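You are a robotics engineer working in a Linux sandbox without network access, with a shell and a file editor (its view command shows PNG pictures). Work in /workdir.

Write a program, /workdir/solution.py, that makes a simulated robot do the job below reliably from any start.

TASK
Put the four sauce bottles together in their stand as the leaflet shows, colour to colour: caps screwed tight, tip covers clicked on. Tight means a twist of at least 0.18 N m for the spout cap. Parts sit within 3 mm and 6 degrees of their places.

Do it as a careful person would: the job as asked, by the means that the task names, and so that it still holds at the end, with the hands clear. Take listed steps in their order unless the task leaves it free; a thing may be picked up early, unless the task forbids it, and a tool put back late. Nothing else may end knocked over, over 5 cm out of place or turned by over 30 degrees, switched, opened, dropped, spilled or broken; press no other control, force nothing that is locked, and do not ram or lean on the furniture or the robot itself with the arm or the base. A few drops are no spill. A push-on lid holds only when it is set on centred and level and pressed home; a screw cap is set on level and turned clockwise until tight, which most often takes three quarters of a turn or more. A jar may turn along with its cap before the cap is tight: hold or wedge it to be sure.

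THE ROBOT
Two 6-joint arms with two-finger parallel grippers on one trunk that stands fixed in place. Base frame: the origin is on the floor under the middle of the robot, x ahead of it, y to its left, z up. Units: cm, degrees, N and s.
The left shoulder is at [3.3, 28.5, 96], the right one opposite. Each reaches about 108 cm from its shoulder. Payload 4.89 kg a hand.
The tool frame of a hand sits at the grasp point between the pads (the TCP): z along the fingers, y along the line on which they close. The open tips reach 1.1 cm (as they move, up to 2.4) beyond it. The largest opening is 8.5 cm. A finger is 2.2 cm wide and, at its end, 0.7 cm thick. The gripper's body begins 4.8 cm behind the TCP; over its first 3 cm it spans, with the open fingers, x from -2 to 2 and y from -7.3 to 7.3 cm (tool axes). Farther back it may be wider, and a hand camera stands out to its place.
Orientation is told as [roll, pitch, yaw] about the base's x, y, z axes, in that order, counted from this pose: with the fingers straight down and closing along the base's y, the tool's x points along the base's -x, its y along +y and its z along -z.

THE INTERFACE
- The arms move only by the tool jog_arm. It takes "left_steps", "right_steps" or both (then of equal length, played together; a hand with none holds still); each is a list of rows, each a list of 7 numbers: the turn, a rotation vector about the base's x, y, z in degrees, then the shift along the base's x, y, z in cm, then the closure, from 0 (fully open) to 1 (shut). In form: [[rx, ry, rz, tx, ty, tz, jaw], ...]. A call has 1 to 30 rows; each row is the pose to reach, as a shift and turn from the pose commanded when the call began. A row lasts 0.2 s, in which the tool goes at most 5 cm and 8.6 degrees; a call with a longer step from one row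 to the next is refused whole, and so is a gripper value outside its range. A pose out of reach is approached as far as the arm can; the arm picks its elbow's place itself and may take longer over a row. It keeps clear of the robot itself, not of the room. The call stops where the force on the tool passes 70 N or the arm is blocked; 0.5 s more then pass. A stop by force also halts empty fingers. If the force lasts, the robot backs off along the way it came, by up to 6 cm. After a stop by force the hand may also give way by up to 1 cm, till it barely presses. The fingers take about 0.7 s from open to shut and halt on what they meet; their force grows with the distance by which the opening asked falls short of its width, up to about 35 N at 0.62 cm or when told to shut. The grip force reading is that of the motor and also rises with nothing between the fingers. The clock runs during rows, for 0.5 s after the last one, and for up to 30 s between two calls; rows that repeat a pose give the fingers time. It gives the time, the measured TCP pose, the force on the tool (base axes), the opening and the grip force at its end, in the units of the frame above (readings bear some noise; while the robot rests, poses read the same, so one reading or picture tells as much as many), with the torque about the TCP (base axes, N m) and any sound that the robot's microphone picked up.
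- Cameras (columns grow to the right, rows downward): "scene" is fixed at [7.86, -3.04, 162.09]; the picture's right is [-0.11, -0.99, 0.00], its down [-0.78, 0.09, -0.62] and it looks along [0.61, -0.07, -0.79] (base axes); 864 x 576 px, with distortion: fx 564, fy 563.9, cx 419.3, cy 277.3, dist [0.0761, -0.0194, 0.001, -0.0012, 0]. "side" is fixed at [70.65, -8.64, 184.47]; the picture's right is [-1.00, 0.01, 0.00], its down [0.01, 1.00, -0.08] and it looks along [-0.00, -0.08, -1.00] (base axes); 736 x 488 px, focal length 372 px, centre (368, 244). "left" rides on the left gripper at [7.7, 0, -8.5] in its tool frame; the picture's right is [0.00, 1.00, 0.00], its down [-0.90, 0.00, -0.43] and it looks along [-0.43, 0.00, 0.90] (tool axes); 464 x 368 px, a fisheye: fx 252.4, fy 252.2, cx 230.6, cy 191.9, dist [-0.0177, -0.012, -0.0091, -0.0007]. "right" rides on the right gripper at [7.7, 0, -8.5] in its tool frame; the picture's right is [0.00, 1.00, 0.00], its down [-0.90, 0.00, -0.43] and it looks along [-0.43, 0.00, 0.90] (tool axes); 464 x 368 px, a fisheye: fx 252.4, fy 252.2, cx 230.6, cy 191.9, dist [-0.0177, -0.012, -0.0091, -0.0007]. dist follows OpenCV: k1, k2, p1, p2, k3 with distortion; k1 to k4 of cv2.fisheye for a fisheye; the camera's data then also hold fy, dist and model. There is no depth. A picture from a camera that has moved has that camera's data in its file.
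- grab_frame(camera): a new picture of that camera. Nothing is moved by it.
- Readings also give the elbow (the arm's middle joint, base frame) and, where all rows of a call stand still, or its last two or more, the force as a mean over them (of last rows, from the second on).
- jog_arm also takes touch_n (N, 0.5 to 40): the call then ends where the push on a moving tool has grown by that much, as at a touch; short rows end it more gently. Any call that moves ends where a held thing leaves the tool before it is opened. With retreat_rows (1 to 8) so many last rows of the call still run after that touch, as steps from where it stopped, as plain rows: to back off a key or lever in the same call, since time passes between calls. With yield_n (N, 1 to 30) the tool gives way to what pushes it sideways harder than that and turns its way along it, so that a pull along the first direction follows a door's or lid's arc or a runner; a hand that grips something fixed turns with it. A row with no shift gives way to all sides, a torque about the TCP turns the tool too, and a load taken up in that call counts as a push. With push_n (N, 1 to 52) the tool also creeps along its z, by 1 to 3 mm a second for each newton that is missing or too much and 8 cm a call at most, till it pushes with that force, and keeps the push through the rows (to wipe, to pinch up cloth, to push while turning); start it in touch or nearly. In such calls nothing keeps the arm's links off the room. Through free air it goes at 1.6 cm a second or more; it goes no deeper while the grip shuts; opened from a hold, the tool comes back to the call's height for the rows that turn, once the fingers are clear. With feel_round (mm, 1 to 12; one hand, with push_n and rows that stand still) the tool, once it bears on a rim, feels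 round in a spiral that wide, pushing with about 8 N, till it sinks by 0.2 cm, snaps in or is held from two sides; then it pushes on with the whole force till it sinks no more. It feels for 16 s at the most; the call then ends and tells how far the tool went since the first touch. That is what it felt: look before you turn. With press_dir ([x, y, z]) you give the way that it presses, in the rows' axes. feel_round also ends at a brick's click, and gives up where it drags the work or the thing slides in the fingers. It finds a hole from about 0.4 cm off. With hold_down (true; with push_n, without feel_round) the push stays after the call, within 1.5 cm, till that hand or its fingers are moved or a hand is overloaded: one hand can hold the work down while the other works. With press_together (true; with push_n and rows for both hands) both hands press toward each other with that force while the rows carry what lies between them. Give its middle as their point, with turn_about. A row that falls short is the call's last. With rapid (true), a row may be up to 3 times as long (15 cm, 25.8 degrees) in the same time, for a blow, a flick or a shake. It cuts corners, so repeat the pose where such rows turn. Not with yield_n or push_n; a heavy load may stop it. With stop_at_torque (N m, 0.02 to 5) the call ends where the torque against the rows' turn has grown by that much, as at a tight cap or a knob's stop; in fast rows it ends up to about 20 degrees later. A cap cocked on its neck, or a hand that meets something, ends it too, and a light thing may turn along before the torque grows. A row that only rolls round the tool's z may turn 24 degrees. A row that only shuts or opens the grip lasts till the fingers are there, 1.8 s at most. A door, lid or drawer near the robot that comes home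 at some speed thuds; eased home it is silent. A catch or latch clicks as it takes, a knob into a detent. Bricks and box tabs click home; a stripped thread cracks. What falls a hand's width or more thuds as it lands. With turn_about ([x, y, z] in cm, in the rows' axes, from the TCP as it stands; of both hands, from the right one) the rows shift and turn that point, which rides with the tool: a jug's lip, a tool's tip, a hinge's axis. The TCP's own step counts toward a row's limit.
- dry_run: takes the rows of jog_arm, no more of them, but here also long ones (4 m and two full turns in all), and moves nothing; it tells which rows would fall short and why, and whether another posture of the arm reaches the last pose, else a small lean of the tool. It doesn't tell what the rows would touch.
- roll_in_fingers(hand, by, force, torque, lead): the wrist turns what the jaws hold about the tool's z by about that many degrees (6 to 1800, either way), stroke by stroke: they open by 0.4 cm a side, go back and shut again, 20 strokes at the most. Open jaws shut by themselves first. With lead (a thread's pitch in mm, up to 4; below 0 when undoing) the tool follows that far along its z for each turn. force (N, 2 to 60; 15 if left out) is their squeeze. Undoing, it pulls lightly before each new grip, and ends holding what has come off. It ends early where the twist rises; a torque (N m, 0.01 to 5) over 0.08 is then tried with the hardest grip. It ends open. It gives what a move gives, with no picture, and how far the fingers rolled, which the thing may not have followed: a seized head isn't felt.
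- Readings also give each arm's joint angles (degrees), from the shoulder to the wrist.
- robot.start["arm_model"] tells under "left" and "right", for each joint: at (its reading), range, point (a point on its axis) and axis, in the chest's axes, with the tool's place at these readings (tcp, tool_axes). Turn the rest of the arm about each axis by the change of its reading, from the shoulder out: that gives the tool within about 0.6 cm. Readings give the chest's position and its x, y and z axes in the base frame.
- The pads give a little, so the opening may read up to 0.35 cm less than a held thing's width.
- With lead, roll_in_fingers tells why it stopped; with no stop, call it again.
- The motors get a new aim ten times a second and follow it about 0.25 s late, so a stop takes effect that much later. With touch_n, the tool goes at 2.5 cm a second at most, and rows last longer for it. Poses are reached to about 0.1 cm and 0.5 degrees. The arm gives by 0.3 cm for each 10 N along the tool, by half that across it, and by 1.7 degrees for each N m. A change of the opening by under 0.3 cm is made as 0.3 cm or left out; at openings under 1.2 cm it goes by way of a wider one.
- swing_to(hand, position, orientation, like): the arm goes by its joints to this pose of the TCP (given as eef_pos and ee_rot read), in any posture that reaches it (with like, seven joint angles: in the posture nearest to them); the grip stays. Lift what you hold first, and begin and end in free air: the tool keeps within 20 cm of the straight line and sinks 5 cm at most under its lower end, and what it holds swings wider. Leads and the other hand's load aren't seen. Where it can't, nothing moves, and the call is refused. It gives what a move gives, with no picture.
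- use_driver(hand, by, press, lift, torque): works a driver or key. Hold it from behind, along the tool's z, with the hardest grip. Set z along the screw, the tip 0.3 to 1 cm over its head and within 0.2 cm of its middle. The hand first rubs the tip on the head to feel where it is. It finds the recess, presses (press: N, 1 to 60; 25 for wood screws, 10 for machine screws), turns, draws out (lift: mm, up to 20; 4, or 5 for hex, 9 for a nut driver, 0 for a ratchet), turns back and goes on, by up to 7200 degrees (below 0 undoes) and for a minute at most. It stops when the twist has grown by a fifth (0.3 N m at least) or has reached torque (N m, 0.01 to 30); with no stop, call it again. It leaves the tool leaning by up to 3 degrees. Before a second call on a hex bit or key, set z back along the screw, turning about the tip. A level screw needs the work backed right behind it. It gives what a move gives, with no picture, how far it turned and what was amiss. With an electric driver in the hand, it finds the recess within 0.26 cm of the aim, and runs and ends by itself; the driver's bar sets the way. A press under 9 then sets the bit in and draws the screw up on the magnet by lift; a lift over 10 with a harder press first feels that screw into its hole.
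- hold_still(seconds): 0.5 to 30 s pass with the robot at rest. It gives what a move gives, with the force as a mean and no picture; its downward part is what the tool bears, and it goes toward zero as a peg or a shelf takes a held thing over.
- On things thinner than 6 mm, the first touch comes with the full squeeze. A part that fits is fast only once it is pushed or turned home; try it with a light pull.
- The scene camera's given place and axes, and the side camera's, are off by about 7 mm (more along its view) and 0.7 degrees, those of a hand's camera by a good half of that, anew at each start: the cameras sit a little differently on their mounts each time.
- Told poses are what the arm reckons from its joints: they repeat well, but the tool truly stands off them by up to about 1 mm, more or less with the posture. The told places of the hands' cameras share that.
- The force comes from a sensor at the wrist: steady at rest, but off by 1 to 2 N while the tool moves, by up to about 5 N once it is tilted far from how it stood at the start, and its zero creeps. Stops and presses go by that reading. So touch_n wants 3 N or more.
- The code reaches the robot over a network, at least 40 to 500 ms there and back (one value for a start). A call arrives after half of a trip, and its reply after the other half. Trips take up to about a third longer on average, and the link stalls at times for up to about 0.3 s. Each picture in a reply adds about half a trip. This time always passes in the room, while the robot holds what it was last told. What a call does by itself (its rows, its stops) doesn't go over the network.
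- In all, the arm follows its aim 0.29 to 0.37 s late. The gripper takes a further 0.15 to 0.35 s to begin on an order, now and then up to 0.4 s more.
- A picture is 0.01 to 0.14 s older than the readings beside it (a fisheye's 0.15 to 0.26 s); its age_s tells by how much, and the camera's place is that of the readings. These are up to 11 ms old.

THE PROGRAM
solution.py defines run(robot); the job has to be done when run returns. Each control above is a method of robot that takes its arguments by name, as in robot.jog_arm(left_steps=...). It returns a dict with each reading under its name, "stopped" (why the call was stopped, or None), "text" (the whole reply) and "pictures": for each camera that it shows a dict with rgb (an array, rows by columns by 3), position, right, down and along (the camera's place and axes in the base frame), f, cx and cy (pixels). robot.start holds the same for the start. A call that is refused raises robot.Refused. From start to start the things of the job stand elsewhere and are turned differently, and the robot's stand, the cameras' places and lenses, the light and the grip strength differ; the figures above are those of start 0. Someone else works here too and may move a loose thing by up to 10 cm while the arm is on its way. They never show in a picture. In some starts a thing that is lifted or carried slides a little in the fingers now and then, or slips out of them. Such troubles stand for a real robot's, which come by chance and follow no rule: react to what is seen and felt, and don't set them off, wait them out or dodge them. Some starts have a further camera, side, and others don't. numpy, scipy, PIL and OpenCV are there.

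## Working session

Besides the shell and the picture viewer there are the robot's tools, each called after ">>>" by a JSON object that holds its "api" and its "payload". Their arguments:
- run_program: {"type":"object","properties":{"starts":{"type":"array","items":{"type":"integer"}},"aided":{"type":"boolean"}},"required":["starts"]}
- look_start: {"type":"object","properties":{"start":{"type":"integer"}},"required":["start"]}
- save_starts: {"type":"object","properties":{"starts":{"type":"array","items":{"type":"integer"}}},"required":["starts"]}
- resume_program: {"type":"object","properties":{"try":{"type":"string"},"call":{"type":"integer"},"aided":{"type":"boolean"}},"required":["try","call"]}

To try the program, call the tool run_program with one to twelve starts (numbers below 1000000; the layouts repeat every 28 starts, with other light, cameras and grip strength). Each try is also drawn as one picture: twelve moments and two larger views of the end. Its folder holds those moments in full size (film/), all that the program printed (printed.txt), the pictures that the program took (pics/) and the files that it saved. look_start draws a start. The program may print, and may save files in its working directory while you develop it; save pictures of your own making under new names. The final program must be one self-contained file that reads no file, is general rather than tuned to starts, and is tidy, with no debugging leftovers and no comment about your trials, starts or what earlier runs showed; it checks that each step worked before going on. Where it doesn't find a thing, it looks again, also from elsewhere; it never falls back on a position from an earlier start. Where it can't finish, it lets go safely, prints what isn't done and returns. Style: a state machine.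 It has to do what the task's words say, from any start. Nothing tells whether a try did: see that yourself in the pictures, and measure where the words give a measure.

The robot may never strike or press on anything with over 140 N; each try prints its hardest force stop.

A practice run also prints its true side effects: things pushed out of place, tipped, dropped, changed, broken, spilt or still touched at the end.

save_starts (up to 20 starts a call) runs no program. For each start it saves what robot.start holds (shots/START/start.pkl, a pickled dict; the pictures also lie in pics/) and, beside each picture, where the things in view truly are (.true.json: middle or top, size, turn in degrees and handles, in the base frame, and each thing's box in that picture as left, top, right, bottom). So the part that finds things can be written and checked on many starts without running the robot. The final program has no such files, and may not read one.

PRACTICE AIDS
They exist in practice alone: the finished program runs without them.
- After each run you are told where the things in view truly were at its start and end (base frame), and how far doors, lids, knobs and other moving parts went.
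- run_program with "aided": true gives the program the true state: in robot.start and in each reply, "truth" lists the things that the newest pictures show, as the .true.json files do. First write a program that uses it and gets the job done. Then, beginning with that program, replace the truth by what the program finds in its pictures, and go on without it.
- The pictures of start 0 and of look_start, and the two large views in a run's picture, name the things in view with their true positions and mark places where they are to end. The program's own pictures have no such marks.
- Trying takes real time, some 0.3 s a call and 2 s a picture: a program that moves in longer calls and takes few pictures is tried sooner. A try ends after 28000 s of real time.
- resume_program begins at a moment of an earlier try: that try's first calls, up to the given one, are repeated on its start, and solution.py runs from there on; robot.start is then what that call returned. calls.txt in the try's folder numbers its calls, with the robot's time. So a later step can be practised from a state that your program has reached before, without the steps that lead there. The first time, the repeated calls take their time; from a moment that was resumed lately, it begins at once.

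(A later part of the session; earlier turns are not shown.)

View /workdir/runs/062_start101/film.png

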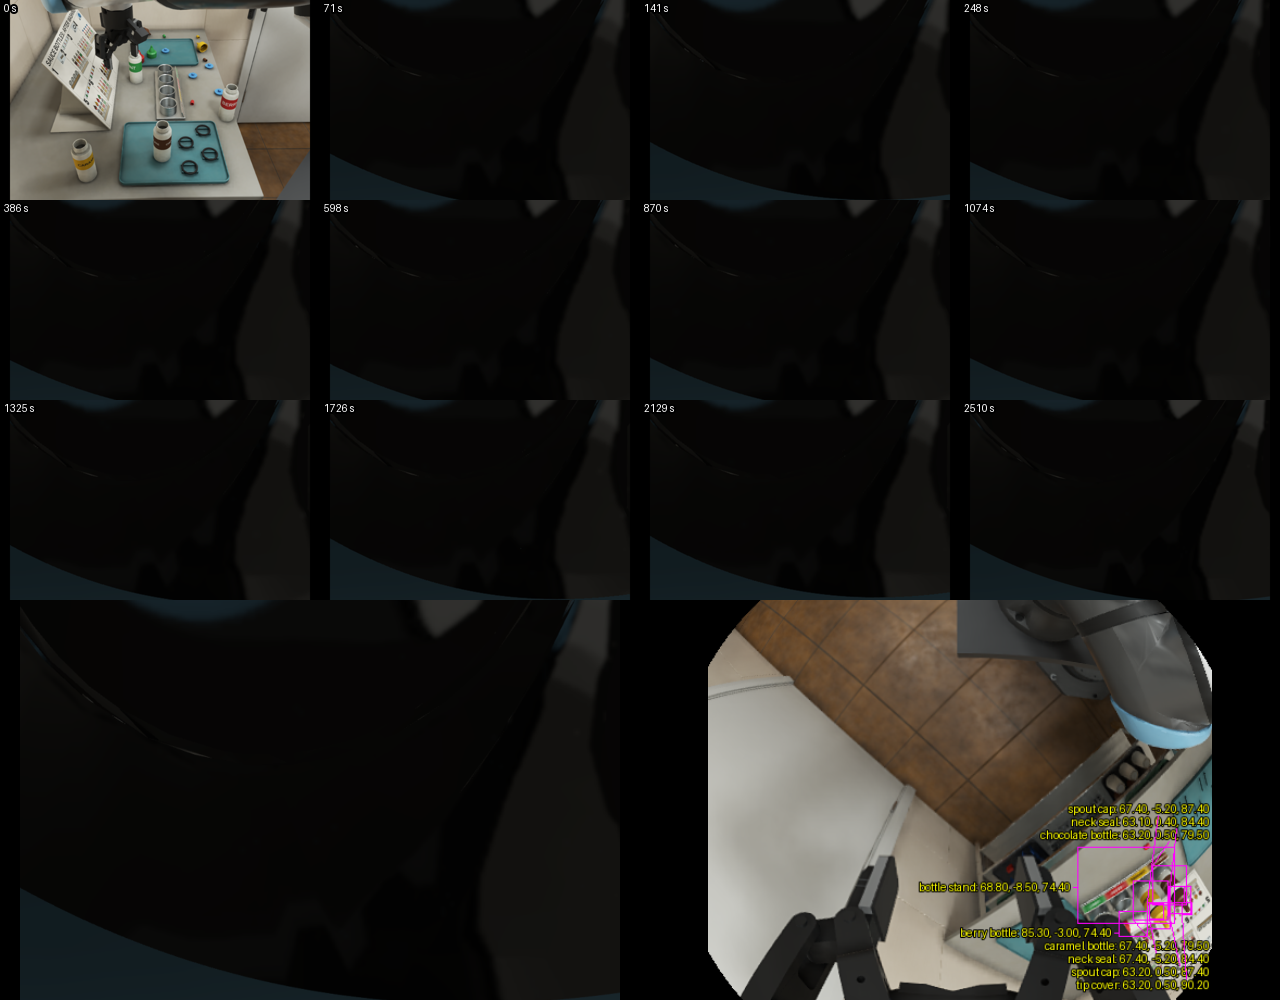

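View /workdir/runs/062_start104/film.png

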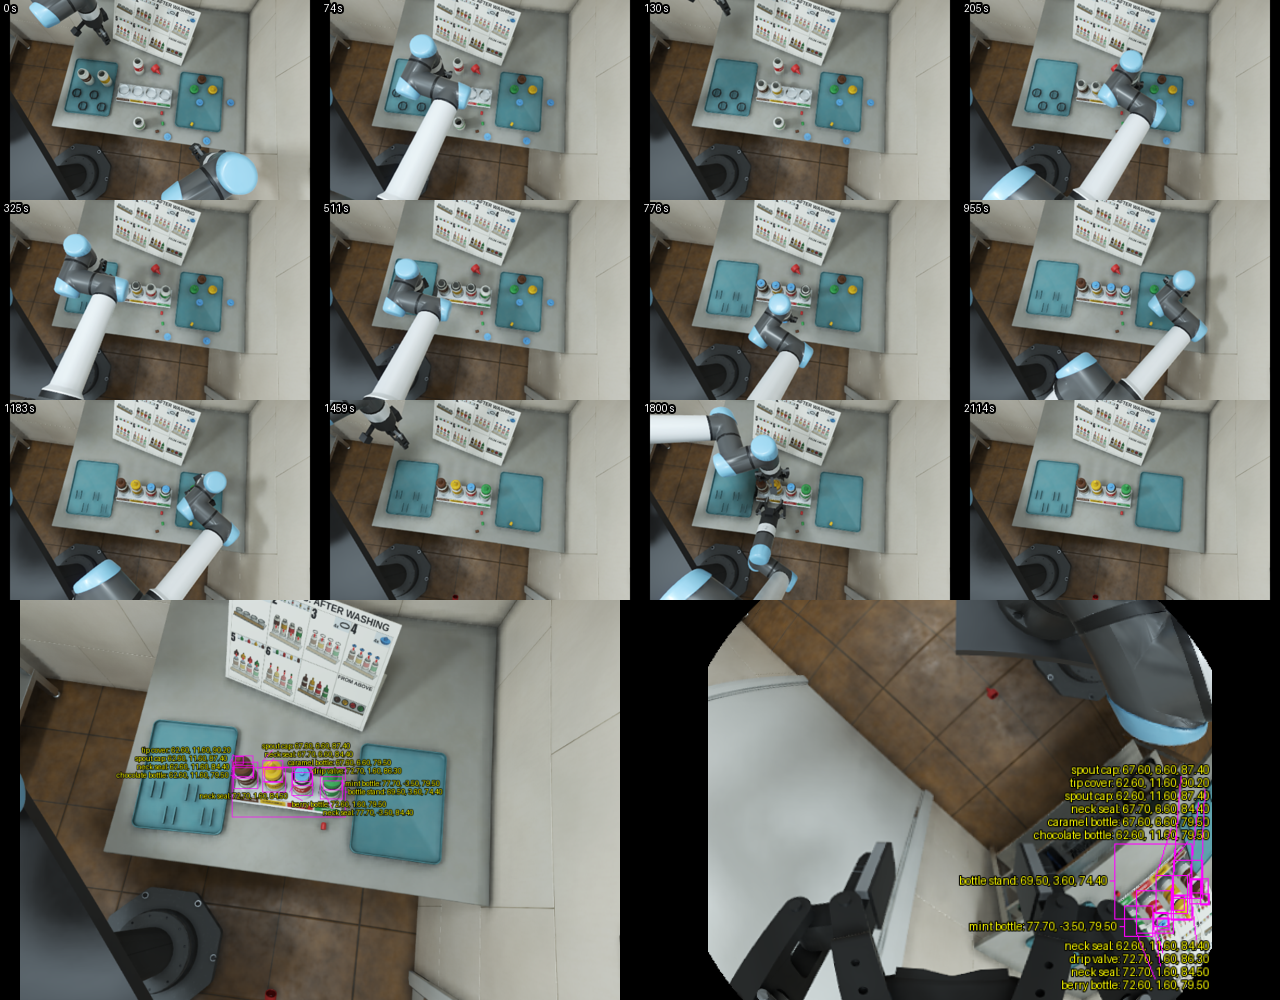

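```bash
cd /workdir/dev; cp sol.py ../tmp/good_062.py; cp -r src ../tmp/src_062; cat src/8_job*
```

```text
# ------------------------------------------------------------------------------------ the job

# For the look over the table: x, y, yaw and lean of each hand, high over everything.
SURVEY = {"left": ((44, 24, 45, 0), (58, 28, 10, 0), (62, 6, 0, 0)),
          "right": ((52, -10, 45, 0), (70, -16, 45, 0), (76, -36, 10, 0), (86, -22, -10, 20))}
SURVEY_HEIGHT, SURVEY_SHIFTS = 107.0, ((0, 0), (-7, 0), (-3, 5), (-10, 3))
CLOSE_LOOK = ((1, 0, 8), (-0.5, 0, 14), (-2, 0, 20))
WIDE_LOOK = ((0, 0, 18), (0, 0, 24), (0, 0, 12))
GOES_ON = {"seal": "bottle", "valve": "bottle", "cap": "valve", "cover": "cap"}
# Over the part's final place: where it meets the rim if it is off centre, and below what it has gone in.
ENTRY = {"bottle": (3.8, 1.5), "valve": (0.65, 0.35), "cap": (1.45, 1.1), "cover": (0.95, 0.55)}
NUDGES = [np.zeros(3)] + [radius * heading(first + angle) for radius, first in ((0.19, 0), (0.33, 30))
                          for angle in (0, 120, 240, 60, 180, 300)]
THREAD_TURN, THREAD_DROP = 1180.0, 0.6
LOOSE_TORQUE, TIGHT_TORQUE = 0.09, 0.32
MOST_WEIGHT = 3.0  # of a part, with the drift of the force reading
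MOST_SETBACKS, MOST_LOOKS = 13, 26


class Job:
    """The state machine: each state is a method that returns the next state."""

    def __init__(self, robot):
        self.link, self.room = Link(robot), Room()
        self.arms = right, left = [Arm(self.link, hand, self.room) for hand in HANDS]
        right.other, left.other = left, right
        self.tight, self.abandoned = set(), set()
        self.setbacks, self.looks, self.survey_shifts = Counter(), Counter(), cycle(SURVEY_SHIFTS)
        self.kind = self.sauce = self.part = self.arm = self.grasp = self.close_looks = self.teamwork = None

    def run(self):
        state = self.survey
        while state:
            try:
                state = state()
            except (Setback, ValueError) as setback:  # the latter comes of a fit to a picture that shows too little
                print(f"Setback in {state.__name__}: {setback}.")
                self.setbacks[self.step] += 1
                state = self.recover if self.setbacks[self.step] < MOST_SETBACKS else self.give_up

    @property
    def step(self):
        return self.kind, self.sauce

    @property
    def seat(self):
        return self.room.seat(*self.step)

    def steps_left(self):
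        """What is still to be done, in the leaflet's order."""
        done = set(self.room.fitted) | {("twist", sauce) for sauce in self.tight}
        steps = product(("bottle", "seal", "valve", "cap", "twist", "cover"), self.room.order or SAUCES)
        return [step for step in steps if step not in done]

    def next_step(self):
        """Choose what to do next; a step that keeps failing lets the others of its kind go first."""
        steps = [(kind, sauce) for kind, sauce in self.steps_left() if sauce not in self.abandoned]
        if not steps:
            return self.finish
        self.kind, self.sauce = min(steps, key=lambda step: (step[0] != steps[0][0], self.setbacks[step] // 2))
        self.part = self.grasp = None
        return self.hold_bottle if self.kind == "twist" else self.find_part

    # ---- looking

    def look_over_table(self):
        """Pictures of the whole table, each time from other places."""
        views, shift = [], np.array([*next(self.survey_shifts), SURVEY_HEIGHT])
        for arm in self.arms[::-1]:
            arm.other.park()
            pictures, poses = [], []
            for x, y, yaw, lean in SURVEY[arm.hand]:
                arm.travel(Pose(shift + [x, y, 0], aim(yaw, lean, yaw)), FULL_OPENING)
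                pictures.append(arm.picture())
                poses.append(arm.pose)
            if arm.lens is None:
                arm.lens = Lens(pictures[0])
                arm.lens.calibrate(pictures, poses)
            views += [View(picture, arm.lens, FULL_OPENING) for picture in pictures]
        return views

    def survey(self):
        """Find the stand, what surrounds it, and all parts."""
        room = self.room
        for arm in self.arms:
            if arm.pose.position[2] < SURVEY_HEIGHT:
                arm.back_off(np.array([-3, 0, SURVEY_HEIGHT + 3 - arm.pose.position[2]]))
        views = self.look_over_table()
        found = find_stand(views)
        if found is None:
            raise Setback("the stand is not in view")
        room.table, room.table_width = find_table(views, found[0])
        room.leaflet = find_leaflet(views, room.table, room.table_width)
        room.trays = find_trays(views, room)
        room.stand, room.order = found
        for kind in SEATS:
            for colour, count in Counter(colour_of(kind, sauce) for sauce in SAUCES).items():
                room.loose += detect(views, room, kind, colour, count)
        room.ribs = [Frame(at_height(part.middle, TABLE_TOP), room.table.yaw)
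                     for part in room.loose if part.kind == "seal"]
        return self.next_step

    def review(self):
        """See where the stand and the trays are now; trouble that keeps coming may be due to a change there."""
        room, views = self.room, self.look_over_table()
        found = find_stand(views, room.order)
        if found:
            room.move_stand(found[0])
        room.trays = find_trays(views, room)
        return self.next_step

    def locate_stand(self, arm):
        """Find the stand anew, from several places in front of it."""
        room, views = self.room, []
        for along in (0, 9, -9):
            point = room.stand.point([along, 0, 7])
            views.append(arm.look_at(point, ((0, 0, 22), (0, 0, 28)), room.parts, -room.stand.v))
            found = find_stand(views, room.order)
            if found:
                room.move_stand(found[0])
                return
        raise Setback("the stand is not in view")

    def find_part(self):
        """Choose a part for this step and have a close look at it; after trouble, from two new sides.

        A part that has come to lie on the bottles goes first, else the one that is easiest to take.
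        """
        room, colour = self.room, colour_of(*self.step)
        self.looks[self.step] += 1
        if self.looks[self.step] > MOST_LOOKS:
            return self.give_up
        parts = [part for part in room.loose if (part.kind, part.colour) == (self.kind, colour)]
        waiting = [sauce for kind, sauce in self.steps_left() if kind == self.kind]
        parts = ([part for part in parts if room.over_cup(part, self.sauce)]
                 or [part for part in parts if not any(room.over_cup(part, sauce) for sauce in waiting)])
        if not parts:
            return self.search
        plans = {part: plan_grasp(self.arms, part, self.sauce) for part in parts}
        self.part = min(parts, key=lambda part: (part.lowest < CUP_RIM, plans[part].cost) if plans[part] else (2,))
        grasp = plans[self.part]
        arm = grasp.arm if grasp else min(self.arms, key=lambda arm: norm(self.part.middle - ARM_BASE[arm.hand]))
        arm.other.park()
        point = self.part.top if self.kind == "bottle" and self.part.tilt < 10 else self.part.middle
        skip = [self.part] + room.stack(self.sauce) * room.over_cup(self.part, self.sauce)
        side = heading(137 * self.looks[self.step])
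        trouble = any(self.setbacks[self.kind, sauce] for sauce in SAUCES) or self.looks[self.step] > 3
        sides = (side, -side) if trouble else (None,)
        self.close_looks = [arm.look_at(point, CLOSE_LOOK, skip, side) for side in sides]
        if not self.update_part(self.close_looks):
            return self.search
        if self.kind == "seal" and room.over_cup(self.part, self.sauce):
            room.loose.remove(self.part)
            self.arm, room.fitted[self.step] = arm, self.seat
            return self.level_seal if self.part.tilt > 20 else self.push_seal
        self.plan(self.arms)
        return self.pick_up

    def update_part(self, views):
        """Take over where pictures show the part; tells whether they do."""
        seen = refit(self.part, views, self.room)
        self.room.loose.remove(self.part)
        if seen:
            self.part = seen
            self.room.loose.append(seen)
        return seen is not None

    def search(self):
        """Look for a part that is missing: round its last place, all over the table, and along the stand."""
        room, colour, views = self.room, colour_of(*self.step), []

        def look(place, side=None):
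            arm = min(self.arms, key=lambda arm: norm(place - ARM_BASE[arm.hand]) + 15 * (arm.hand == "left"))
            with suppress(Setback):
                arm.other.park()
                return [arm.look_at(place, WIDE_LOOK, side=side)]
            return []

        def lookouts():
            if self.part:
                place = at_height(self.part.middle, TABLE_TOP + (SHOULDER if self.kind == "bottle" else 0))
                yield look(place, -room.stand.v) + look(place, room.stand.u)
            yield self.look_over_table()
            for v in (-7, 8, 2):
                yield [view for u in GAPS for view in look(room.stand.point([u, v, 0]), np.zeros(3))]

        for new_views in lookouts():
            views += new_views
            found = new_views and detect(views, room, self.kind, colour, 1)
            if found:
                room.loose += found
                return self.find_part
        self.looks[self.step] += 4
        raise Setback(f"the {colour} {self.kind} is nowhere to be seen")

    # ---- taking and bringing

    def plan(self, arms):
        self.grasp = plan_grasp(arms, self.part, self.sauce)
        if self.grasp is None:
            raise Setback(f"there is no way to take the {self.part}")
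        self.arm = self.grasp.arm
        return self.grasp

    def pick_up(self):
        """Go to the part, see that it is still there, and take it."""
        arm = self.arm
        arm.other.park()
        arm.travel(self.grasp.approach, self.grasp.hold.opening)
        view, before = arm.look(), self.part
        in_place = self.kind != "seal" and coverage(before, [view]) > 0.8
        if not in_place and not self.update_part([view]):
            return self.search
        shift = self.part.point(BULK[self.kind]) - before.point(BULK[self.kind])
        aside = norm(np.cross(shift, unit(before.middle - view.origin)))
        if aside > 0.8 or not self.update_part([view, *self.close_looks]):
            raise Setback(f"the {before} has moved")
        grasp = self.plan([arm])
        if np.greater(arm.pose.gap(grasp.approach), (1.0, 6)).any():
            arm.travel(grasp.approach, grasp.hold.opening)
        if arm.opening != grasp.hold.opening:
            arm.grip(grasp.hold.opening)
        arm.settle(grasp.approach)
        idle_force = arm.reading("wrist_force")
        if not arm.glide(grasp.pose):
            raise Setback(f"the fingers met something on their way to the {self.part}")
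        if grasp.hold.depth < 0:
            arm.feel_down(arm.pose.position[2] - grasp.pose.position[2] + grasp.leeway + 0.15, step=0.06)
        else:
            arm.settle(grasp.pose)
        arm.grip(0.0)
        if abs(arm.width - grasp.hold.width) > min(0.3 if grasp.hold.use == "fit" else 0.8, 0.6 * grasp.hold.width):
            raise Setback(f"the fingers have closed to {arm.width} cm on the {self.part}")
        self.room.loose.remove(self.part)
        off_plan = (grasp.pose.position - arm.pose.position) @ arm.pose.rotation * [1, 0, 1]
        arm.held, arm.held_width = grasp.held.moved(grasp.held.middle + off_plan), arm.width
        arm.withdraw()
        if (idle_force - arm.reading("wrist_force"))[2] > MOST_WEIGHT:
            arm.held = None
            self.room.loose.append(self.part)
            arm.glide(grasp.pose.shifted(-UP * grasp.leeway))
            raise Setback(f"something heavy has come up with the {self.part}")
        return self.bring if grasp.purpose == "fit" else self.set_aside

    def set_aside(self):
        """Set the held part down where it can be taken better."""
        arm, hold, moving = self.arm, self.grasp.hold, self.grasp.purpose == "move"
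        rotation = drop_rotation(self.grasp.pose.rotation, arm.held, self.grasp.purpose)
        drop = (moving and plan_drop(arm, arm.held, hold, rotation, self.part, self.sauce, True)
                or plan_drop(arm, arm.held, hold, rotation, self.part, self.sauce, False))
        if drop is None:
            raise Setback(f"there is no free spot for the {self.part}")
        arm.travel(drop.pose.shifted(UP * APPROACH))
        if not arm.feel_down(APPROACH - 1.2, step=0.5):
            arm.feel_down(2.2, step=0.15)
        self.part = drop.part
        self.room.loose.append(drop.part)
        arm.release(hold.opening)
        arm.withdraw()
        return self.find_part

    def bring(self):
        """Carry the part over its seat and see exactly where both are."""
        arm, stand_found = self.arm, False
        for _ in range(5):
            rotation = plan_fitting(arm, arm.held, self.sauce)
            if rotation is None:
                return self.set_aside
            held, seat = arm.held, self.seat
            arm.travel(hover_over(held, rotation, seat, LABEL_BACKDROP))
            view = arm.look()
            self.see_load(view)
            if norm(arm.held.middle - held.middle) > 0.5 or angle_between(arm.held.axis, held.axis) > 8:
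                continue
            if self.kind == "cover":
                arm.travel(hover_over(arm.held, rotation, seat))
                view = arm.look()
            if not self.see_seat(view, stand_found):
                self.locate_stand(arm)
                stand_found = True
            elif norm(self.seat.middle - seat.middle) < 0.8:
                return self.hook_on if self.kind == "seal" else self.set_on
        raise Setback(f"the {self.part} and its seat do not keep their places")

    def see_load(self, view):
        """Take over how a picture shows the part between the fingers."""
        arm = self.arm
        load = refit_held(arm.load, view, arm.pose.rotation)
        if load is None:
            raise Setback(f"the {arm.held} is not seen between the fingers")
        arm.held = load.relative_to(*arm.pose)

    def see_seat(self, view, stand_found):
        """Take over where a picture shows what the part goes on; tells whether the seat's place is known now."""
        room = self.room
        if self.kind == "bottle":
            stand = refine_stand([view], room.stand)
            cover = label_cover([view], stand.point(LABEL_SPOTS))[range(4), [SAUCES.index(name) for name in room.order]]
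            if cover.sum() > 1.7:
                room.move_stand(stand)
            return cover.sum() > 1.7 or stand_found
        point = locate_fitted(room.fitted[GOES_ON[self.kind], self.sauce], view)
        if point is None or norm((point - self.seat.middle) * FLAT) > 0.5 and not stand_found:
            return False
        sight, shift = unit(point - view.origin) * FLAT, (point - self.seat.middle) * FLAT
        if self.kind == "cover" and norm(shift) < 0.5:  # a view from the side tells little about distance
            point = point - sight * (sight @ shift)
        room.move_stack(self.sauce, point)
        return True

    # ---- fitting

    def set_on(self):
        """Lower the part into its seat; where it meets a rim, try right beside."""
        arm, seat = self.arm, self.seat
        rim, inside = ENTRY[self.kind]
        rotation = upright(arm.pose.rotation, arm.held)
        home = Pose(seat.middle - rotation @ arm.held.middle, rotation)
        self.link.sounds.clear()
        arm.settle(Pose(at_height(home.position, arm.pose.position[2]), rotation))
        for nudge in NUDGES:
            arm.settle(home.shifted(nudge + UP * (rim + 0.45)))
            arm.feel_down(rim + 0.8, step=0.2 if self.kind == "bottle" else 0.12)
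            if arm.load.middle[2] - seat.middle[2] < inside:
                self.room.fitted[self.step] = seat
                self.room.move_stack(self.sauce, arm.load.middle)
                return {"cap": self.run_down, "cover": self.click_on}.get(self.kind, self.let_go)
            arm.back_off(UP * 0.5)
        raise Setback(f"the {self.part} does not go into its seat")

    def let_go(self):
        self.arm.release(self.grasp.hold.opening)
        self.arm.withdraw()
        return self.check_fit

    def hook_on(self):
        """Hook the free side of the seal on the neck, and let go of the other side at the rim."""
        arm = self.arm
        above, dipped, drawn = hook_poses(arm.held, upright(arm.pose.rotation, arm.held), self.seat)
        arm.settle(above)
        arm.settle(dipped)
        arm.glide(drawn)
        if not arm.feel_down(0.8, step=0.08):
            raise Setback("the finger in the seal has missed the bottle's rim")
        self.room.fitted[self.step] = self.seat
        arm.release(HOLDS["seal"][0].opening)
        arm.back_off(UP * 2.0)
        return self.push_seal

    def level_seal(self):
        """Press on the high side of a seal that hangs askew on the mouth, and draw it out over the rim."""
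        arm, outward = self.arm, -unit(self.part.axis * FLAT)
        rim = self.room.fitted["bottle", self.sauce].top + NECK_RADIUS * outward
        arm.travel(Pose(rim + UP * (reach_of_tips(0.0) + 3.0), plumb(arm.pose.rotation)), 0.0)
        if arm.feel_down(2.8, step=0.2):
            arm.shift(0.6 * outward, step=0.1, push_n=4)
        arm.back_off(UP * 2.0)
        return self.push_seal

    def push_seal(self):
        """Push the seal down the neck to the shoulder, with the finger tips on either side."""
        arm, seal = self.arm, self.seat
        arm.opening = 2 * NECK_RADIUS + 0.3
        home = Pose(seal.top + UP * reach_of_tips(arm.opening), plumb(arm.pose.rotation))
        for yaw in (0, 60, -60):
            pose = home.turned(UP * yaw, seal.middle)
            above = pose.shifted(UP * 2.6)
            if arm.clearance([pose, above], arm.opening, skip=self.room.stack(self.sauce)).min() < 0:
                continue
            if np.greater(arm.pose.gap(above), (4, 25)).any():
                arm.travel(above.shifted(UP))
            arm.settle(above)
            for force in (18, 30, 40):
                arm.feel_down(arm.pose.position[2] - home.position[2] + 0.04 * force, step=0.2, force=force)
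                excess = arm.pose.position[2] - home.position[2]
                if excess < 0.1:
                    break
            arm.back_off(UP * 6.0)
            if excess < 0.2:
                return self.check_fit
        raise Setback("the seal does not go down to the shoulder")

    def run_down(self):
        """Screw the cap down to its stop, stroke by stroke, pushing lightly so that the thread takes."""
        arm, hold, cap = self.arm, self.grasp.hold, self.seat
        regrip = cap.point(hold.height + 0.3) + UP * (reach_of_tips(hold.width) - hold.depth)
        arm.held, turned, sunk = None, 0.0, 0.0
        for stroke in range(12):
            angle, height = min(arm.room_to_turn(cap.middle, -1), max(THREAD_TURN - turned, 150)), arm.pose.position[2]
            arm.twist(-angle, cap.middle, push_n=12 if stroke < 6 else 20)
            turned, sunk = turned + angle, sunk + height - arm.pose.position[2]
            arm.grip(hold.opening - 0.3)
            if turned > THREAD_TURN - 30 and sunk > THREAD_DROP:
                arm.back_off(UP * 6.0)
                return self.check_fit
            arm.shift(UP * 0.7)
            arm.twist(min(arm.room_to_turn(cap.middle, 1), max(THREAD_TURN - turned, 150)), cap.middle)
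            arm.settle(Pose(regrip, plumb(arm.pose.rotation)))
            arm.grip(0.0)
            if abs(arm.width - hold.width) > 0.3:
                break
        raise Setback("the cap does not go down its thread")

    def click_on(self):
        """Let go of the cover and press it home with the shut finger tips."""
        arm = self.arm
        arm.feel_down(0.4, step=0.1, force=7)
        arm.release(self.grasp.hold.opening)
        arm.withdraw()
        home = over_cover(arm.pose.rotation, self.seat)
        arm.travel(home.shifted(UP * 3.0), 0.0)
        arm.settle(home.shifted(UP * 1.0))
        touched = arm.feel_down(1.5)
        for force in (26, 38, 52) if touched else ():
            if not self.link.heard("snap"):
                arm.jog([(np.zeros(3), np.zeros(3))] * 10, push_n=force)
        excess = arm.pose.position[2] - home.position[2]
        arm.back_off(UP * 5.0)
        if not touched or not self.link.heard("snap") and abs(excess) > 0.25:
            raise Setback("the cover has not clicked on")
        return self.check_fit

    def check_fit(self):
        """See that the part sits in its place, from further sides if need be."""
        arm, room = self.arm, self.room
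        part = room.fitted[self.step]
        arm.grip(6.0)
        for side in (None, -room.stand.v, room.stand.u):
            view = arm.look() if side is None else arm.look_at(part.top, CLOSE_LOOK, room.stack(self.sauce), side)
            point = locate_fitted(part, view)
            if point is not None and norm((point - part.middle) * FLAT) < 0.5:
                return self.next_step
        raise Setback(f"the {part} is not seen in its place")

    # ---- tightening

    def hold_bottle(self):
        """Bring both hands to a bottle, see that it is where it was, and take it by its body."""
        for _ in range(3):
            plan = self.teamwork = plan_tightening(self.arms, self.sauce)
            if plan is None:
                raise Setback("the hands cannot both get at the bottle")
            plan.twister.park()
            plan.holder.travel(plan.before, BODY_OPENING)
            plan.twister.travel(plan.above, HOLDS["cap"][0].opening)
            cap = self.room.fitted["cap", self.sauce]
            point = locate_fitted(cap, plan.twister.look())
            if point is not None and norm((point - cap.middle) * FLAT) < 0.45:
                if not plan.holder.glide(plan.body):
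                    raise Setback("the fingers met something on their way to the bottle")
                plan.holder.grip(BODY_GRIP)
                return self.tighten
            if point is None:
                plan.twister.park()
                self.locate_stand(plan.holder)
            else:
                self.room.move_stack(self.sauce, point)
        raise Setback(f"the {self.sauce} cap is not seen in its place")

    def tighten(self):
        """Twist the cap of the held bottle until it is tight."""
        plan, axis = self.teamwork, self.room.seat("cap", self.sauce).middle
        twister = plan.twister
        if not twister.glide(plan.skirt):
            raise Setback("the fingers met something on their way to the cap")
        for _ in range(20):
            torque = self.twist_cap(twister, axis)
            twister.grip(HOLDS["cap"][0].opening)
            if torque >= TIGHT_TORQUE:
                print(f"The {self.sauce} cap is tight at {torque:.2f} N m.")
                self.tight.add(self.sauce)
                twister.back_off(UP * 6.0)
                plan.holder.grip(BODY_OPENING)
                plan.holder.back_off(plan.before.position - plan.body.position)
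                return self.next_step
            if torque > 2 * LOOSE_TORQUE:  # the cap is at its stop, but the bottle turns along
                plan.holder.grip(0.0)
            twister.twist(turn_vector(plan.skirt.rotation @ twister.pose.rotation.T)[2], axis)
            twister.settle(plan.skirt)
        raise Setback("the cap does not get tight")

    def twist_cap(self, arm, axis):
        """One stroke on a cap, in small steps wherever it may be at its stop; gives its second highest torque."""
        start, idle, small_steps, torques = arm.pose, arm.torque_about(axis), 4, [0.0, 0.0]
        arm.grip(0.0)
        if abs(arm.width - HOLDS["cap"][0].width) > 0.3:
            raise Setback("the fingers have missed the cap")
        while sorted(torques)[-2] < TIGHT_TORQUE and len(torques) < 45:
            left = STROKE - start.gap(arm.pose)[1]
            if small_steps and left > -12:
                arm.twist(-1.0 if torques[-1] > TIGHT_TORQUE else -2.0, axis)
                small_steps -= 1
            elif left > 4 and arm.twist(-left, axis, step=3.0, stop_at_torque=LOOSE_TORQUE):
                small_steps = 6
            else:
                break
            torques.append(arm.torque_about(axis) - idle)
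            small_steps = max(small_steps, 3 * (torques[-1] > LOOSE_TORQUE))
        return sorted(torques)[-2]

    # ---- setbacks and endings

    def recover(self):
        """Get the hands empty and clear, so that the step can begin anew."""
        room = self.room
        if self.grasp:
            room.failed_grasps.append(self.grasp)
        unseated = room.fitted.pop(self.step, None)
        for arm in self.arms:
            if arm.held and arm.still_holds():
                arm.back_off(UP * 3.0)
                return self.set_aside
        lost = next((arm.load for arm in self.arms if arm.held), None)
        self.clear_hands()
        if unseated or lost and room.over_cup(lost, self.sauce, 6.0):
            room.loose.append(self.seat)
        elif lost:
            self.part = lost
            return self.search
        if not room.stand:
            return self.survey
        return self.next_step if self.setbacks[self.step] % 3 else self.review

    def clear_hands(self):
        for arm in sorted(self.arms, key=lambda arm: -arm.pose.position[2]):
            arm.held = None
            if arm.pose.position[2] < 100:
                arm.grip(min(arm.width + 1.2, FULL_OPENING))
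                arm.withdraw()

    def give_up(self):
        """Leave this bottle unfinished: put down what is held, and go on with the others."""
        self.abandoned.add(self.sauce)
        for arm in self.arms:
            with suppress(Setback):
                if arm.held and arm.still_holds():
                    self.set_aside()
            with suppress(Setback):
                if arm.held:
                    arm.feel_down(arm.load.lowest - TABLE_TOP + 1, step=1.0)
        with suppress(Setback):
            self.clear_hands()
        return self.next_step if self.room.stand else self.finish

    def finish(self):
        for arm in self.arms:
            with suppress(Setback):
                arm.park()
        names = {"twist": "tightening of the cap"}
        left = [f"{names.get(kind, kind)} ({sauce})" for kind, sauce in self.steps_left()]
        print("Not done: " + ", ".join(left) + "." if left else "All four bottles are put together.")


def run(robot):
    Job(robot).run()
```

```bash
cd /workdir/dev; cat src/6_arm*
```

```text
# --------------------------------------------------------------------------- moving the arms

PARKED = {"right": Pose(np.array([30.0, -55.0, 112.0]), aim(0)), "left": Pose(np.array([30.0, 55.0, 112.0]), aim(0))}
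PARKED_ARMS = {hand: np.vstack([posture(hand, *pose).balls, placed(np.array(HAND_BODY), *pose)]) + [0, 0, 0, 1.5]
               for hand, pose in PARKED.items()}
ROW_SHIFT, ROW_TURN, ROW_ROLL, ROWS_PER_CALL = 3.5, 7.0, 18.0, 20
TRAVEL_MARGIN, TIGHT_MARGIN, APPROACH = 1.5, 0.6, 4.5


class Link:
    """The robot, its newest readings, and the sounds that it has heard."""

    def __init__(self, robot):
        self.robot, self.reply, self.sounds = robot, robot.start, []

    def jog(self, **arguments):
        try:
            self.reply = self.robot.jog_arm(**arguments)
        except self.robot.Refused as refusal:
            raise Setback(f"a move was refused: {refusal}") from None
        self.sounds += [line for line in self.reply["text"].splitlines() if line.startswith("heard")]

    def heard(self, sound):
        return any(sound in line for line in self.sounds)


def line(start, goal, step=ROW_SHIFT):
    """Poses along the straight way between two poses."""
    distance, angle = start.gap(goal)
    count = int(max(distance / step, angle / ROW_TURN)) + 1
    rotation, shift = turn_vector(goal.rotation @ start.rotation.T), goal.position - start.position
    return [Pose(start.position + shift * share, turn(rotation * share) @ start.rotation)
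            for share in np.arange(1, count + 1) / count]


class Arm:
    """One arm with its gripper and its camera."""

    def __init__(self, link, hand, room):
        self.link, self.hand, self.room = link, hand, room
        self.other = self.lens = None
        self.opening = FULL_OPENING
        self.held = self.held_width = None

    def reading(self, name):
        return np.array(self.link.reply[f"{self.hand}_{name}"], float)

    @property
    def pose(self):
        rotation = Rotation.from_euler("xyz", self.reading("ee_rot"), degrees=True).as_matrix()
        return Pose(self.reading("eef_pos"), rotation @ FINGERS_DOWN)

    @property
    def stance(self):
        """The present posture, brought within the joint ranges that plans keep to."""
        return posture(self.hand, *self.pose, nearest=True)

    @property
    def width(self):
        return float(self.reading("opening"))

    @property
    def load(self):
        """The held part in the base frame."""
        return self.held.carried(*self.pose)

    def torque_about(self, axis):
        """The torque on the hand about an upright axis."""
        lever = (self.pose.position - axis) / 100
        return (self.reading("wrist_torque") + np.cross(lever, self.reading("wrist_force")))[2]

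    def joints(self, pose):
        found = posture(self.hand, *pose)
        return found.joints if found else None

    # ---- room to move

    def balls(self, pose, opening, held=None, nearest=False):
        """The arm, the hand and what it holds as balls; None if the pose is out of reach."""
        found = posture(self.hand, *pose, nearest)
        if found is None:
            return None
        outline = hand_balls(round(opening, 1))
        return np.vstack([found.balls, placed(np.vstack([outline, held.balls()]) if held else outline, *pose)])

    def clearance(self, poses, opening, held=None, skip=(), other=None):
        """For each pose the free distance to things and to the ground; other is the other arm unless it is parked."""
        bodies = [self.balls(pose, opening, held) for pose in poses]
        if any(body is None for body in bodies):
            return np.full((2, len(poses)), -np.inf)
        points, radii = np.array(bodies)[..., :3], bodies[0][:, 3]
        other = PARKED_ARMS[self.other.hand] if other is None else other
        things = np.min([self.room.to_things(points, skip), norm(points * FLAT) - TRUNK_RADIUS,
                         (norm(points[..., None, :] - other[:, :3]) - other[:, 3]).min(-1) - 0.7], 0)
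        return np.array([(things - radii).min(-1), (self.room.to_ground(points) - radii).min(-1)])

    def body(self):
        return self.balls(self.pose, self.width, self.held, nearest=True)

    def joint_path(self, poses):
        """Poses at most a row apart that lead through the given ones with even joint speeds."""
        path = []
        for start, goal in zip(poses, poses[1:]):
            first, last = self.joints(start), self.joints(goal)
            rough = [pose_of(self.hand, joints) for joints in np.linspace(first, last, 9)]
            gaps = np.array([a.gap(b) for a, b in zip(rough, rough[1:])]).max(0) / (ROW_SHIFT, ROW_TURN)
            if gaps.max() > 1e-3:
                between = np.linspace(first, last, int(gaps.max() * 8) + 2)[1:-1]
                path += [pose_of(self.hand, joints) for joints in between] + [goal, goal]
        return path or [poses[-1]]

    def raised(self, pose, level):
        """A pose lifted until hand and load are above a level, and drawn in as far as the reach asks."""
        body = self.balls(pose, self.width, self.held)
        rise = max(level - (body[:, 2] - body[:, 3]).min(), 0)
        inward = unit((ARM_BASE[self.hand] - pose.position) * FLAT)
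        candidates = (pose.shifted(UP * rise + inward * pull) for pull in np.arange(0, 25, 1.5))
        return next((candidate for candidate in candidates if self.joints(candidate) is not None), pose)

    def exposure(self, poses):
        """A cost for carrying the load through poses: high up near the table's edge, over the stand, or a long way."""
        places = np.array([self.held.carried(*pose).middle for pose in self.joint_path(poses)])
        inland = np.maximum(self.room.table.local(places)[:, :2].min(1), -2)
        beside_stand = np.maximum(box_distance(self.room.stand.local(places)[:, :2], STAND_HALF), 0)
        heights = np.maximum(places[:, 2] - TABLE_TOP, 2)
        return (np.exp(-1.4 * inland / heights) + 0.55 * np.exp(-beside_stand / 2.5)).mean() * sqrt(len(places))

    def low_ways(self, start, goal, cruise):
        """Lists of poses that keep a load low and well over the table, the safest first."""
        first, last = self.raised(start, cruise), self.raised(goal, cruise)
        here, there = (self.room.table.local(self.held.carried(*pose).middle) for pose in (first, last))
        ways = [[first, last]]
        for share, inland in product(np.linspace(0, 1, 5), (10.0, 14.0, 18.0, 24.0)):
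            rotation = pose_of(self.hand, self.joints(first) * (1 - share) + self.joints(last) * share).rotation
            place = self.room.table.point(np.maximum(here + share * FLAT * (there - here), inland * FLAT))
            via = Pose(place - rotation @ self.held.middle, rotation)
            if self.joints(via) is not None:
                via = self.raised(via, cruise)
                ways.append([first, via, last])
                ways += [[first, via, self.raised(via, level), self.raised(goal, level)] for level in (88.0, 93.0)]
        return sorted(ways, key=lambda vias: self.exposure([start, *vias, goal]))

    def detours(self, start, goal):
        """Lists of poses to go by, the plainest first."""
        if norm((goal.position - start.position) * FLAT) < 7.5 and start.gap(goal)[1] < 25:
            yield []
        cruise = max([part.middle[2] + part.shape.size for part in self.room.loose] + [78.0]) + 1.5
        if self.held and min(self.held.carried(*pose).lowest for pose in (start, goal)) < cruise:
            yield from self.low_ways(start, goal, cruise)
        for level in sorted({cruise} | {level for level in (83.0, 88.0, 93.0, 97.0, 102.0) if level > cruise}):
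            yield [self.raised(start, level), self.raised(goal, level)]
        for level, back in product((cruise, 93.0, 102.0), (8.0, 16.0)):
            vias = [self.raised(start, level), self.raised(goal, level)]
            for way in (-self.room.stand.v, unit((ARM_BASE[self.hand] - goal.position) * FLAT)):
                drawn = [via.shifted(way * back) for via in vias]
                for middle in (drawn[:1], drawn[1:], drawn):
                    yield [vias[0], *middle, vias[1]]
                yield [vias[0], drawn[1], goal.shifted(way * back)]
                yield [start.shifted(way * back), drawn[0], vias[1]]

    def route(self, goal):
        """A free way to a pose; the margin may be smaller close to its ends, or if there is no other way."""
        start = pose_of(self.hand, self.stance.joints)
        lead_in = line(self.pose, start) if self.joints(self.pose) is None else []
        if self.joints(start) is None or self.joints(goal) is None:
            raise Setback(f"the {self.hand} arm does not reach its place")
        if self.room.stand is None:
            return lead_in + self.joint_path([start, goal])
        opening, other = max(self.width, self.opening), self.other.body()
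        for margin, vias in product((TRAVEL_MARGIN, TIGHT_MARGIN), self.detours(start, goal)):
            if any(self.joints(via) is None for via in vias):
                continue
            path = self.joint_path([start, *vias, goal])
            fine = [start] + [pose for a, b in zip([start] + path, path) for pose in line(a, b, 1.8)]
            free = self.clearance(fine, opening, self.held, other=other).min(0)
            run = np.cumsum([0] + [norm(b.position - a.position) for a, b in zip(fine, fine[1:])])
            needed = np.minimum(np.minimum(free[0] + 0.1 * run, free[-1] + 0.1 * (run[-1] - run)) - 0.3, margin)
            if np.isfinite(free).all() and (free >= needed).all():
                return lead_in + path
        raise Setback(f"the {self.hand} arm has no free way")

    # ---- moves

    def jog(self, rows, **options):
        """Play rows of (turn, shift); tells why they were stopped, if they were."""
        closure = 1 - self.opening / FULL_OPENING
        steps = [[float(value) for value in (*rotation, *shift, closure)] for rotation, shift in rows]
        self.link.jog(**{f"{self.hand}_steps": steps}, **options)
        if self.held and self.width < self.held_width - 0.45:
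            raise Setback(f"the {self.held} has slipped")
        return self.link.reply["stopped"]

    def follow(self, path, **options):
        for first in range(0, len(path), ROWS_PER_CALL):
            position, rotation = self.pose
            stop = self.jog([(turn_vector(pose.rotation @ rotation.T), pose.position - position)
                             for pose in path[first:first + ROWS_PER_CALL]], **options)
            if stop:
                return stop
        return None

    def shift(self, offset, step=2.0, **options):
        """Move by an offset from the pose that was last commanded."""
        count = min(int(norm(offset) / step) + 1, 28)
        return self.jog([(np.zeros(3), offset * min(n / count, 1)) for n in range(1, count + 2)], **options)

    def back_off(self, offset):
        """Move clear of a contact; a stop on the way does not keep the hand there."""
        goal = self.pose.shifted(offset)
        if self.shift(offset):
            self.follow(line(self.pose, goal, 2.0))

    def glide(self, goal, touch=6.0):
        """Go straight to a pose, gently; tells whether it was reached without a touch."""
        self.follow(line(self.pose, goal, 1.5) + [goal], touch_n=touch)
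        return self.pose.gap(goal)[0] < 0.3

    def settle(self, goal):
        """Go to a pose close by, as exactly as the arm can."""
        for _ in range(2):
            distance, angle = self.pose.gap(goal)
            if distance < 0.08 and angle < 0.6:
                break
            if self.follow(line(self.pose, goal, 2.0) + [goal]):
                raise Setback(f"the {self.hand} hand met something")
        if np.greater(self.pose.gap(goal), (0.6, 4)).any():
            raise Setback(f"the {self.hand} hand did not get to its place")

    def travel(self, goal, opening=None):
        if opening is not None:
            self.opening = opening
        for _ in range(2):
            stop = self.follow(self.route(goal) + [goal])
            if stop and "held thing" not in stop:
                raise Setback(f"the {self.hand} arm was stopped on its way: {stop}")
            distance, angle = self.pose.gap(goal)
            if distance < 0.5 and angle < 2:
                return
        raise Setback(f"the {self.hand} arm did not get to its place")

    def room_to_turn(self, axis, way):
        """How far the hand can turn about an upright axis, counterclockwise if way is 1 and clockwise if it is -1."""
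        start, before = self.pose, self.stance.joints
        skip = [part for part in self.room.parts if norm((part.middle - axis) * FLAT) < 1]
        for angle in range(10, 330, 10):
            pose = start.turned(UP * way * angle, axis)
            joints = self.joints(pose)
            if (joints is None or abs(joints[5]) > JOINT_RANGE[5, 1] - 6 or abs(joints - before).max() > 30
                    or self.clearance([pose], max(self.width, self.opening), skip=skip).min() < 0.1):
                break
            before = joints
        return angle - 10

    def twist(self, angle, axis, step=None, **options):
        """Turn about an upright axis; tells why it was stopped, if it was."""
        step = step or (ROW_ROLL if self.pose.lean < 1.8 else ROW_TURN)
        for part in np.diff(np.linspace(0, angle, int(abs(angle) / step / 27) + 2)):
            count = int(abs(part) / step) + 1
            pivot = [float(value) for value in (axis - self.pose.position) * FLAT]
            stop = self.jog([(UP * part * min(n / count, 1), np.zeros(3)) for n in range(1, count + 3)],
                            turn_about=pivot, **options)
            if stop:
                return stop
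        return None

    def feel_down(self, depth, step=0.12, force=4):
        """Go down by up to a depth; tells whether the hand or its load has touched something."""
        return bool(self.shift(-UP * depth, step, touch_n=force))

    def withdraw(self):
        """Move up and back, out of the place where the fingers have worked."""
        self.back_off(APPROACH * unit(UP - self.pose.rotation[:, 2]))

    def park(self):
        if self.pose.gap(PARKED[self.hand])[0] > 2:
            self.travel(PARKED[self.hand])

    def grip(self, opening):
        self.opening = opening
        self.jog([(np.zeros(3), np.zeros(3))] * 3)

    def release(self, opening):
        self.held = None
        self.grip(opening)

    def still_holds(self):
        """Shut the fingers again; tells whether they find something between them."""
        self.held_width = 0.0
        self.grip(0.0)
        self.held_width = self.width
        return self.width > 0.2

    # ---- pictures

    def picture(self):
        return self.link.robot.grab_frame(camera=self.hand)["pictures"][self.hand]

    def look(self):
        return View(self.picture(), self.lens, self.width)

    def look_at(self, point, spots, skip=(), side=None):
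        """Look at a point from a free place that puts it at one of some spots of the tool frame.

        If side is given, the camera is to look down at a slant from that side.
        """
        outward, now = azimuth_of(point - ARM_BASE[self.hand]), self.stance.joints
        leans = [(0, 0)] + [(lean, outward + off) for lean in (15, 30, 45) for off in (0, -50, 50)]
        options = []
        for (rank, spot), (lean, toward), yaw in product(enumerate(spots), leans, range(0, 360, 30)):
            rotation = aim(yaw, lean, toward)
            pose = Pose(point - rotation @ spot, rotation)
            joints = self.joints(pose)
            if joints is not None:
                cost = rank + lean / 20 + abs(joints[5]) / 120 + abs(joints - now).max() / 200
                cost += (abs(angle_between(pose.eye - point, UP) - 22) if side is None
                         else 2 * angle_between(pose.eye - point, 0.55 * side + UP)) / 25
                options.append((cost, len(options), pose))
        for _, _, pose in sorted(options):
            if (self.clearance([pose], FULL_OPENING, self.held, other=self.other.body()).min() > TRAVEL_MARGIN
                    and not self.room.hides(pose.eye, point, skip)):
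                self.travel(pose, None if self.held else max(self.opening, 6.0))
                return self.look()
        raise Setback(f"the {self.hand} hand has no place to look from")
```

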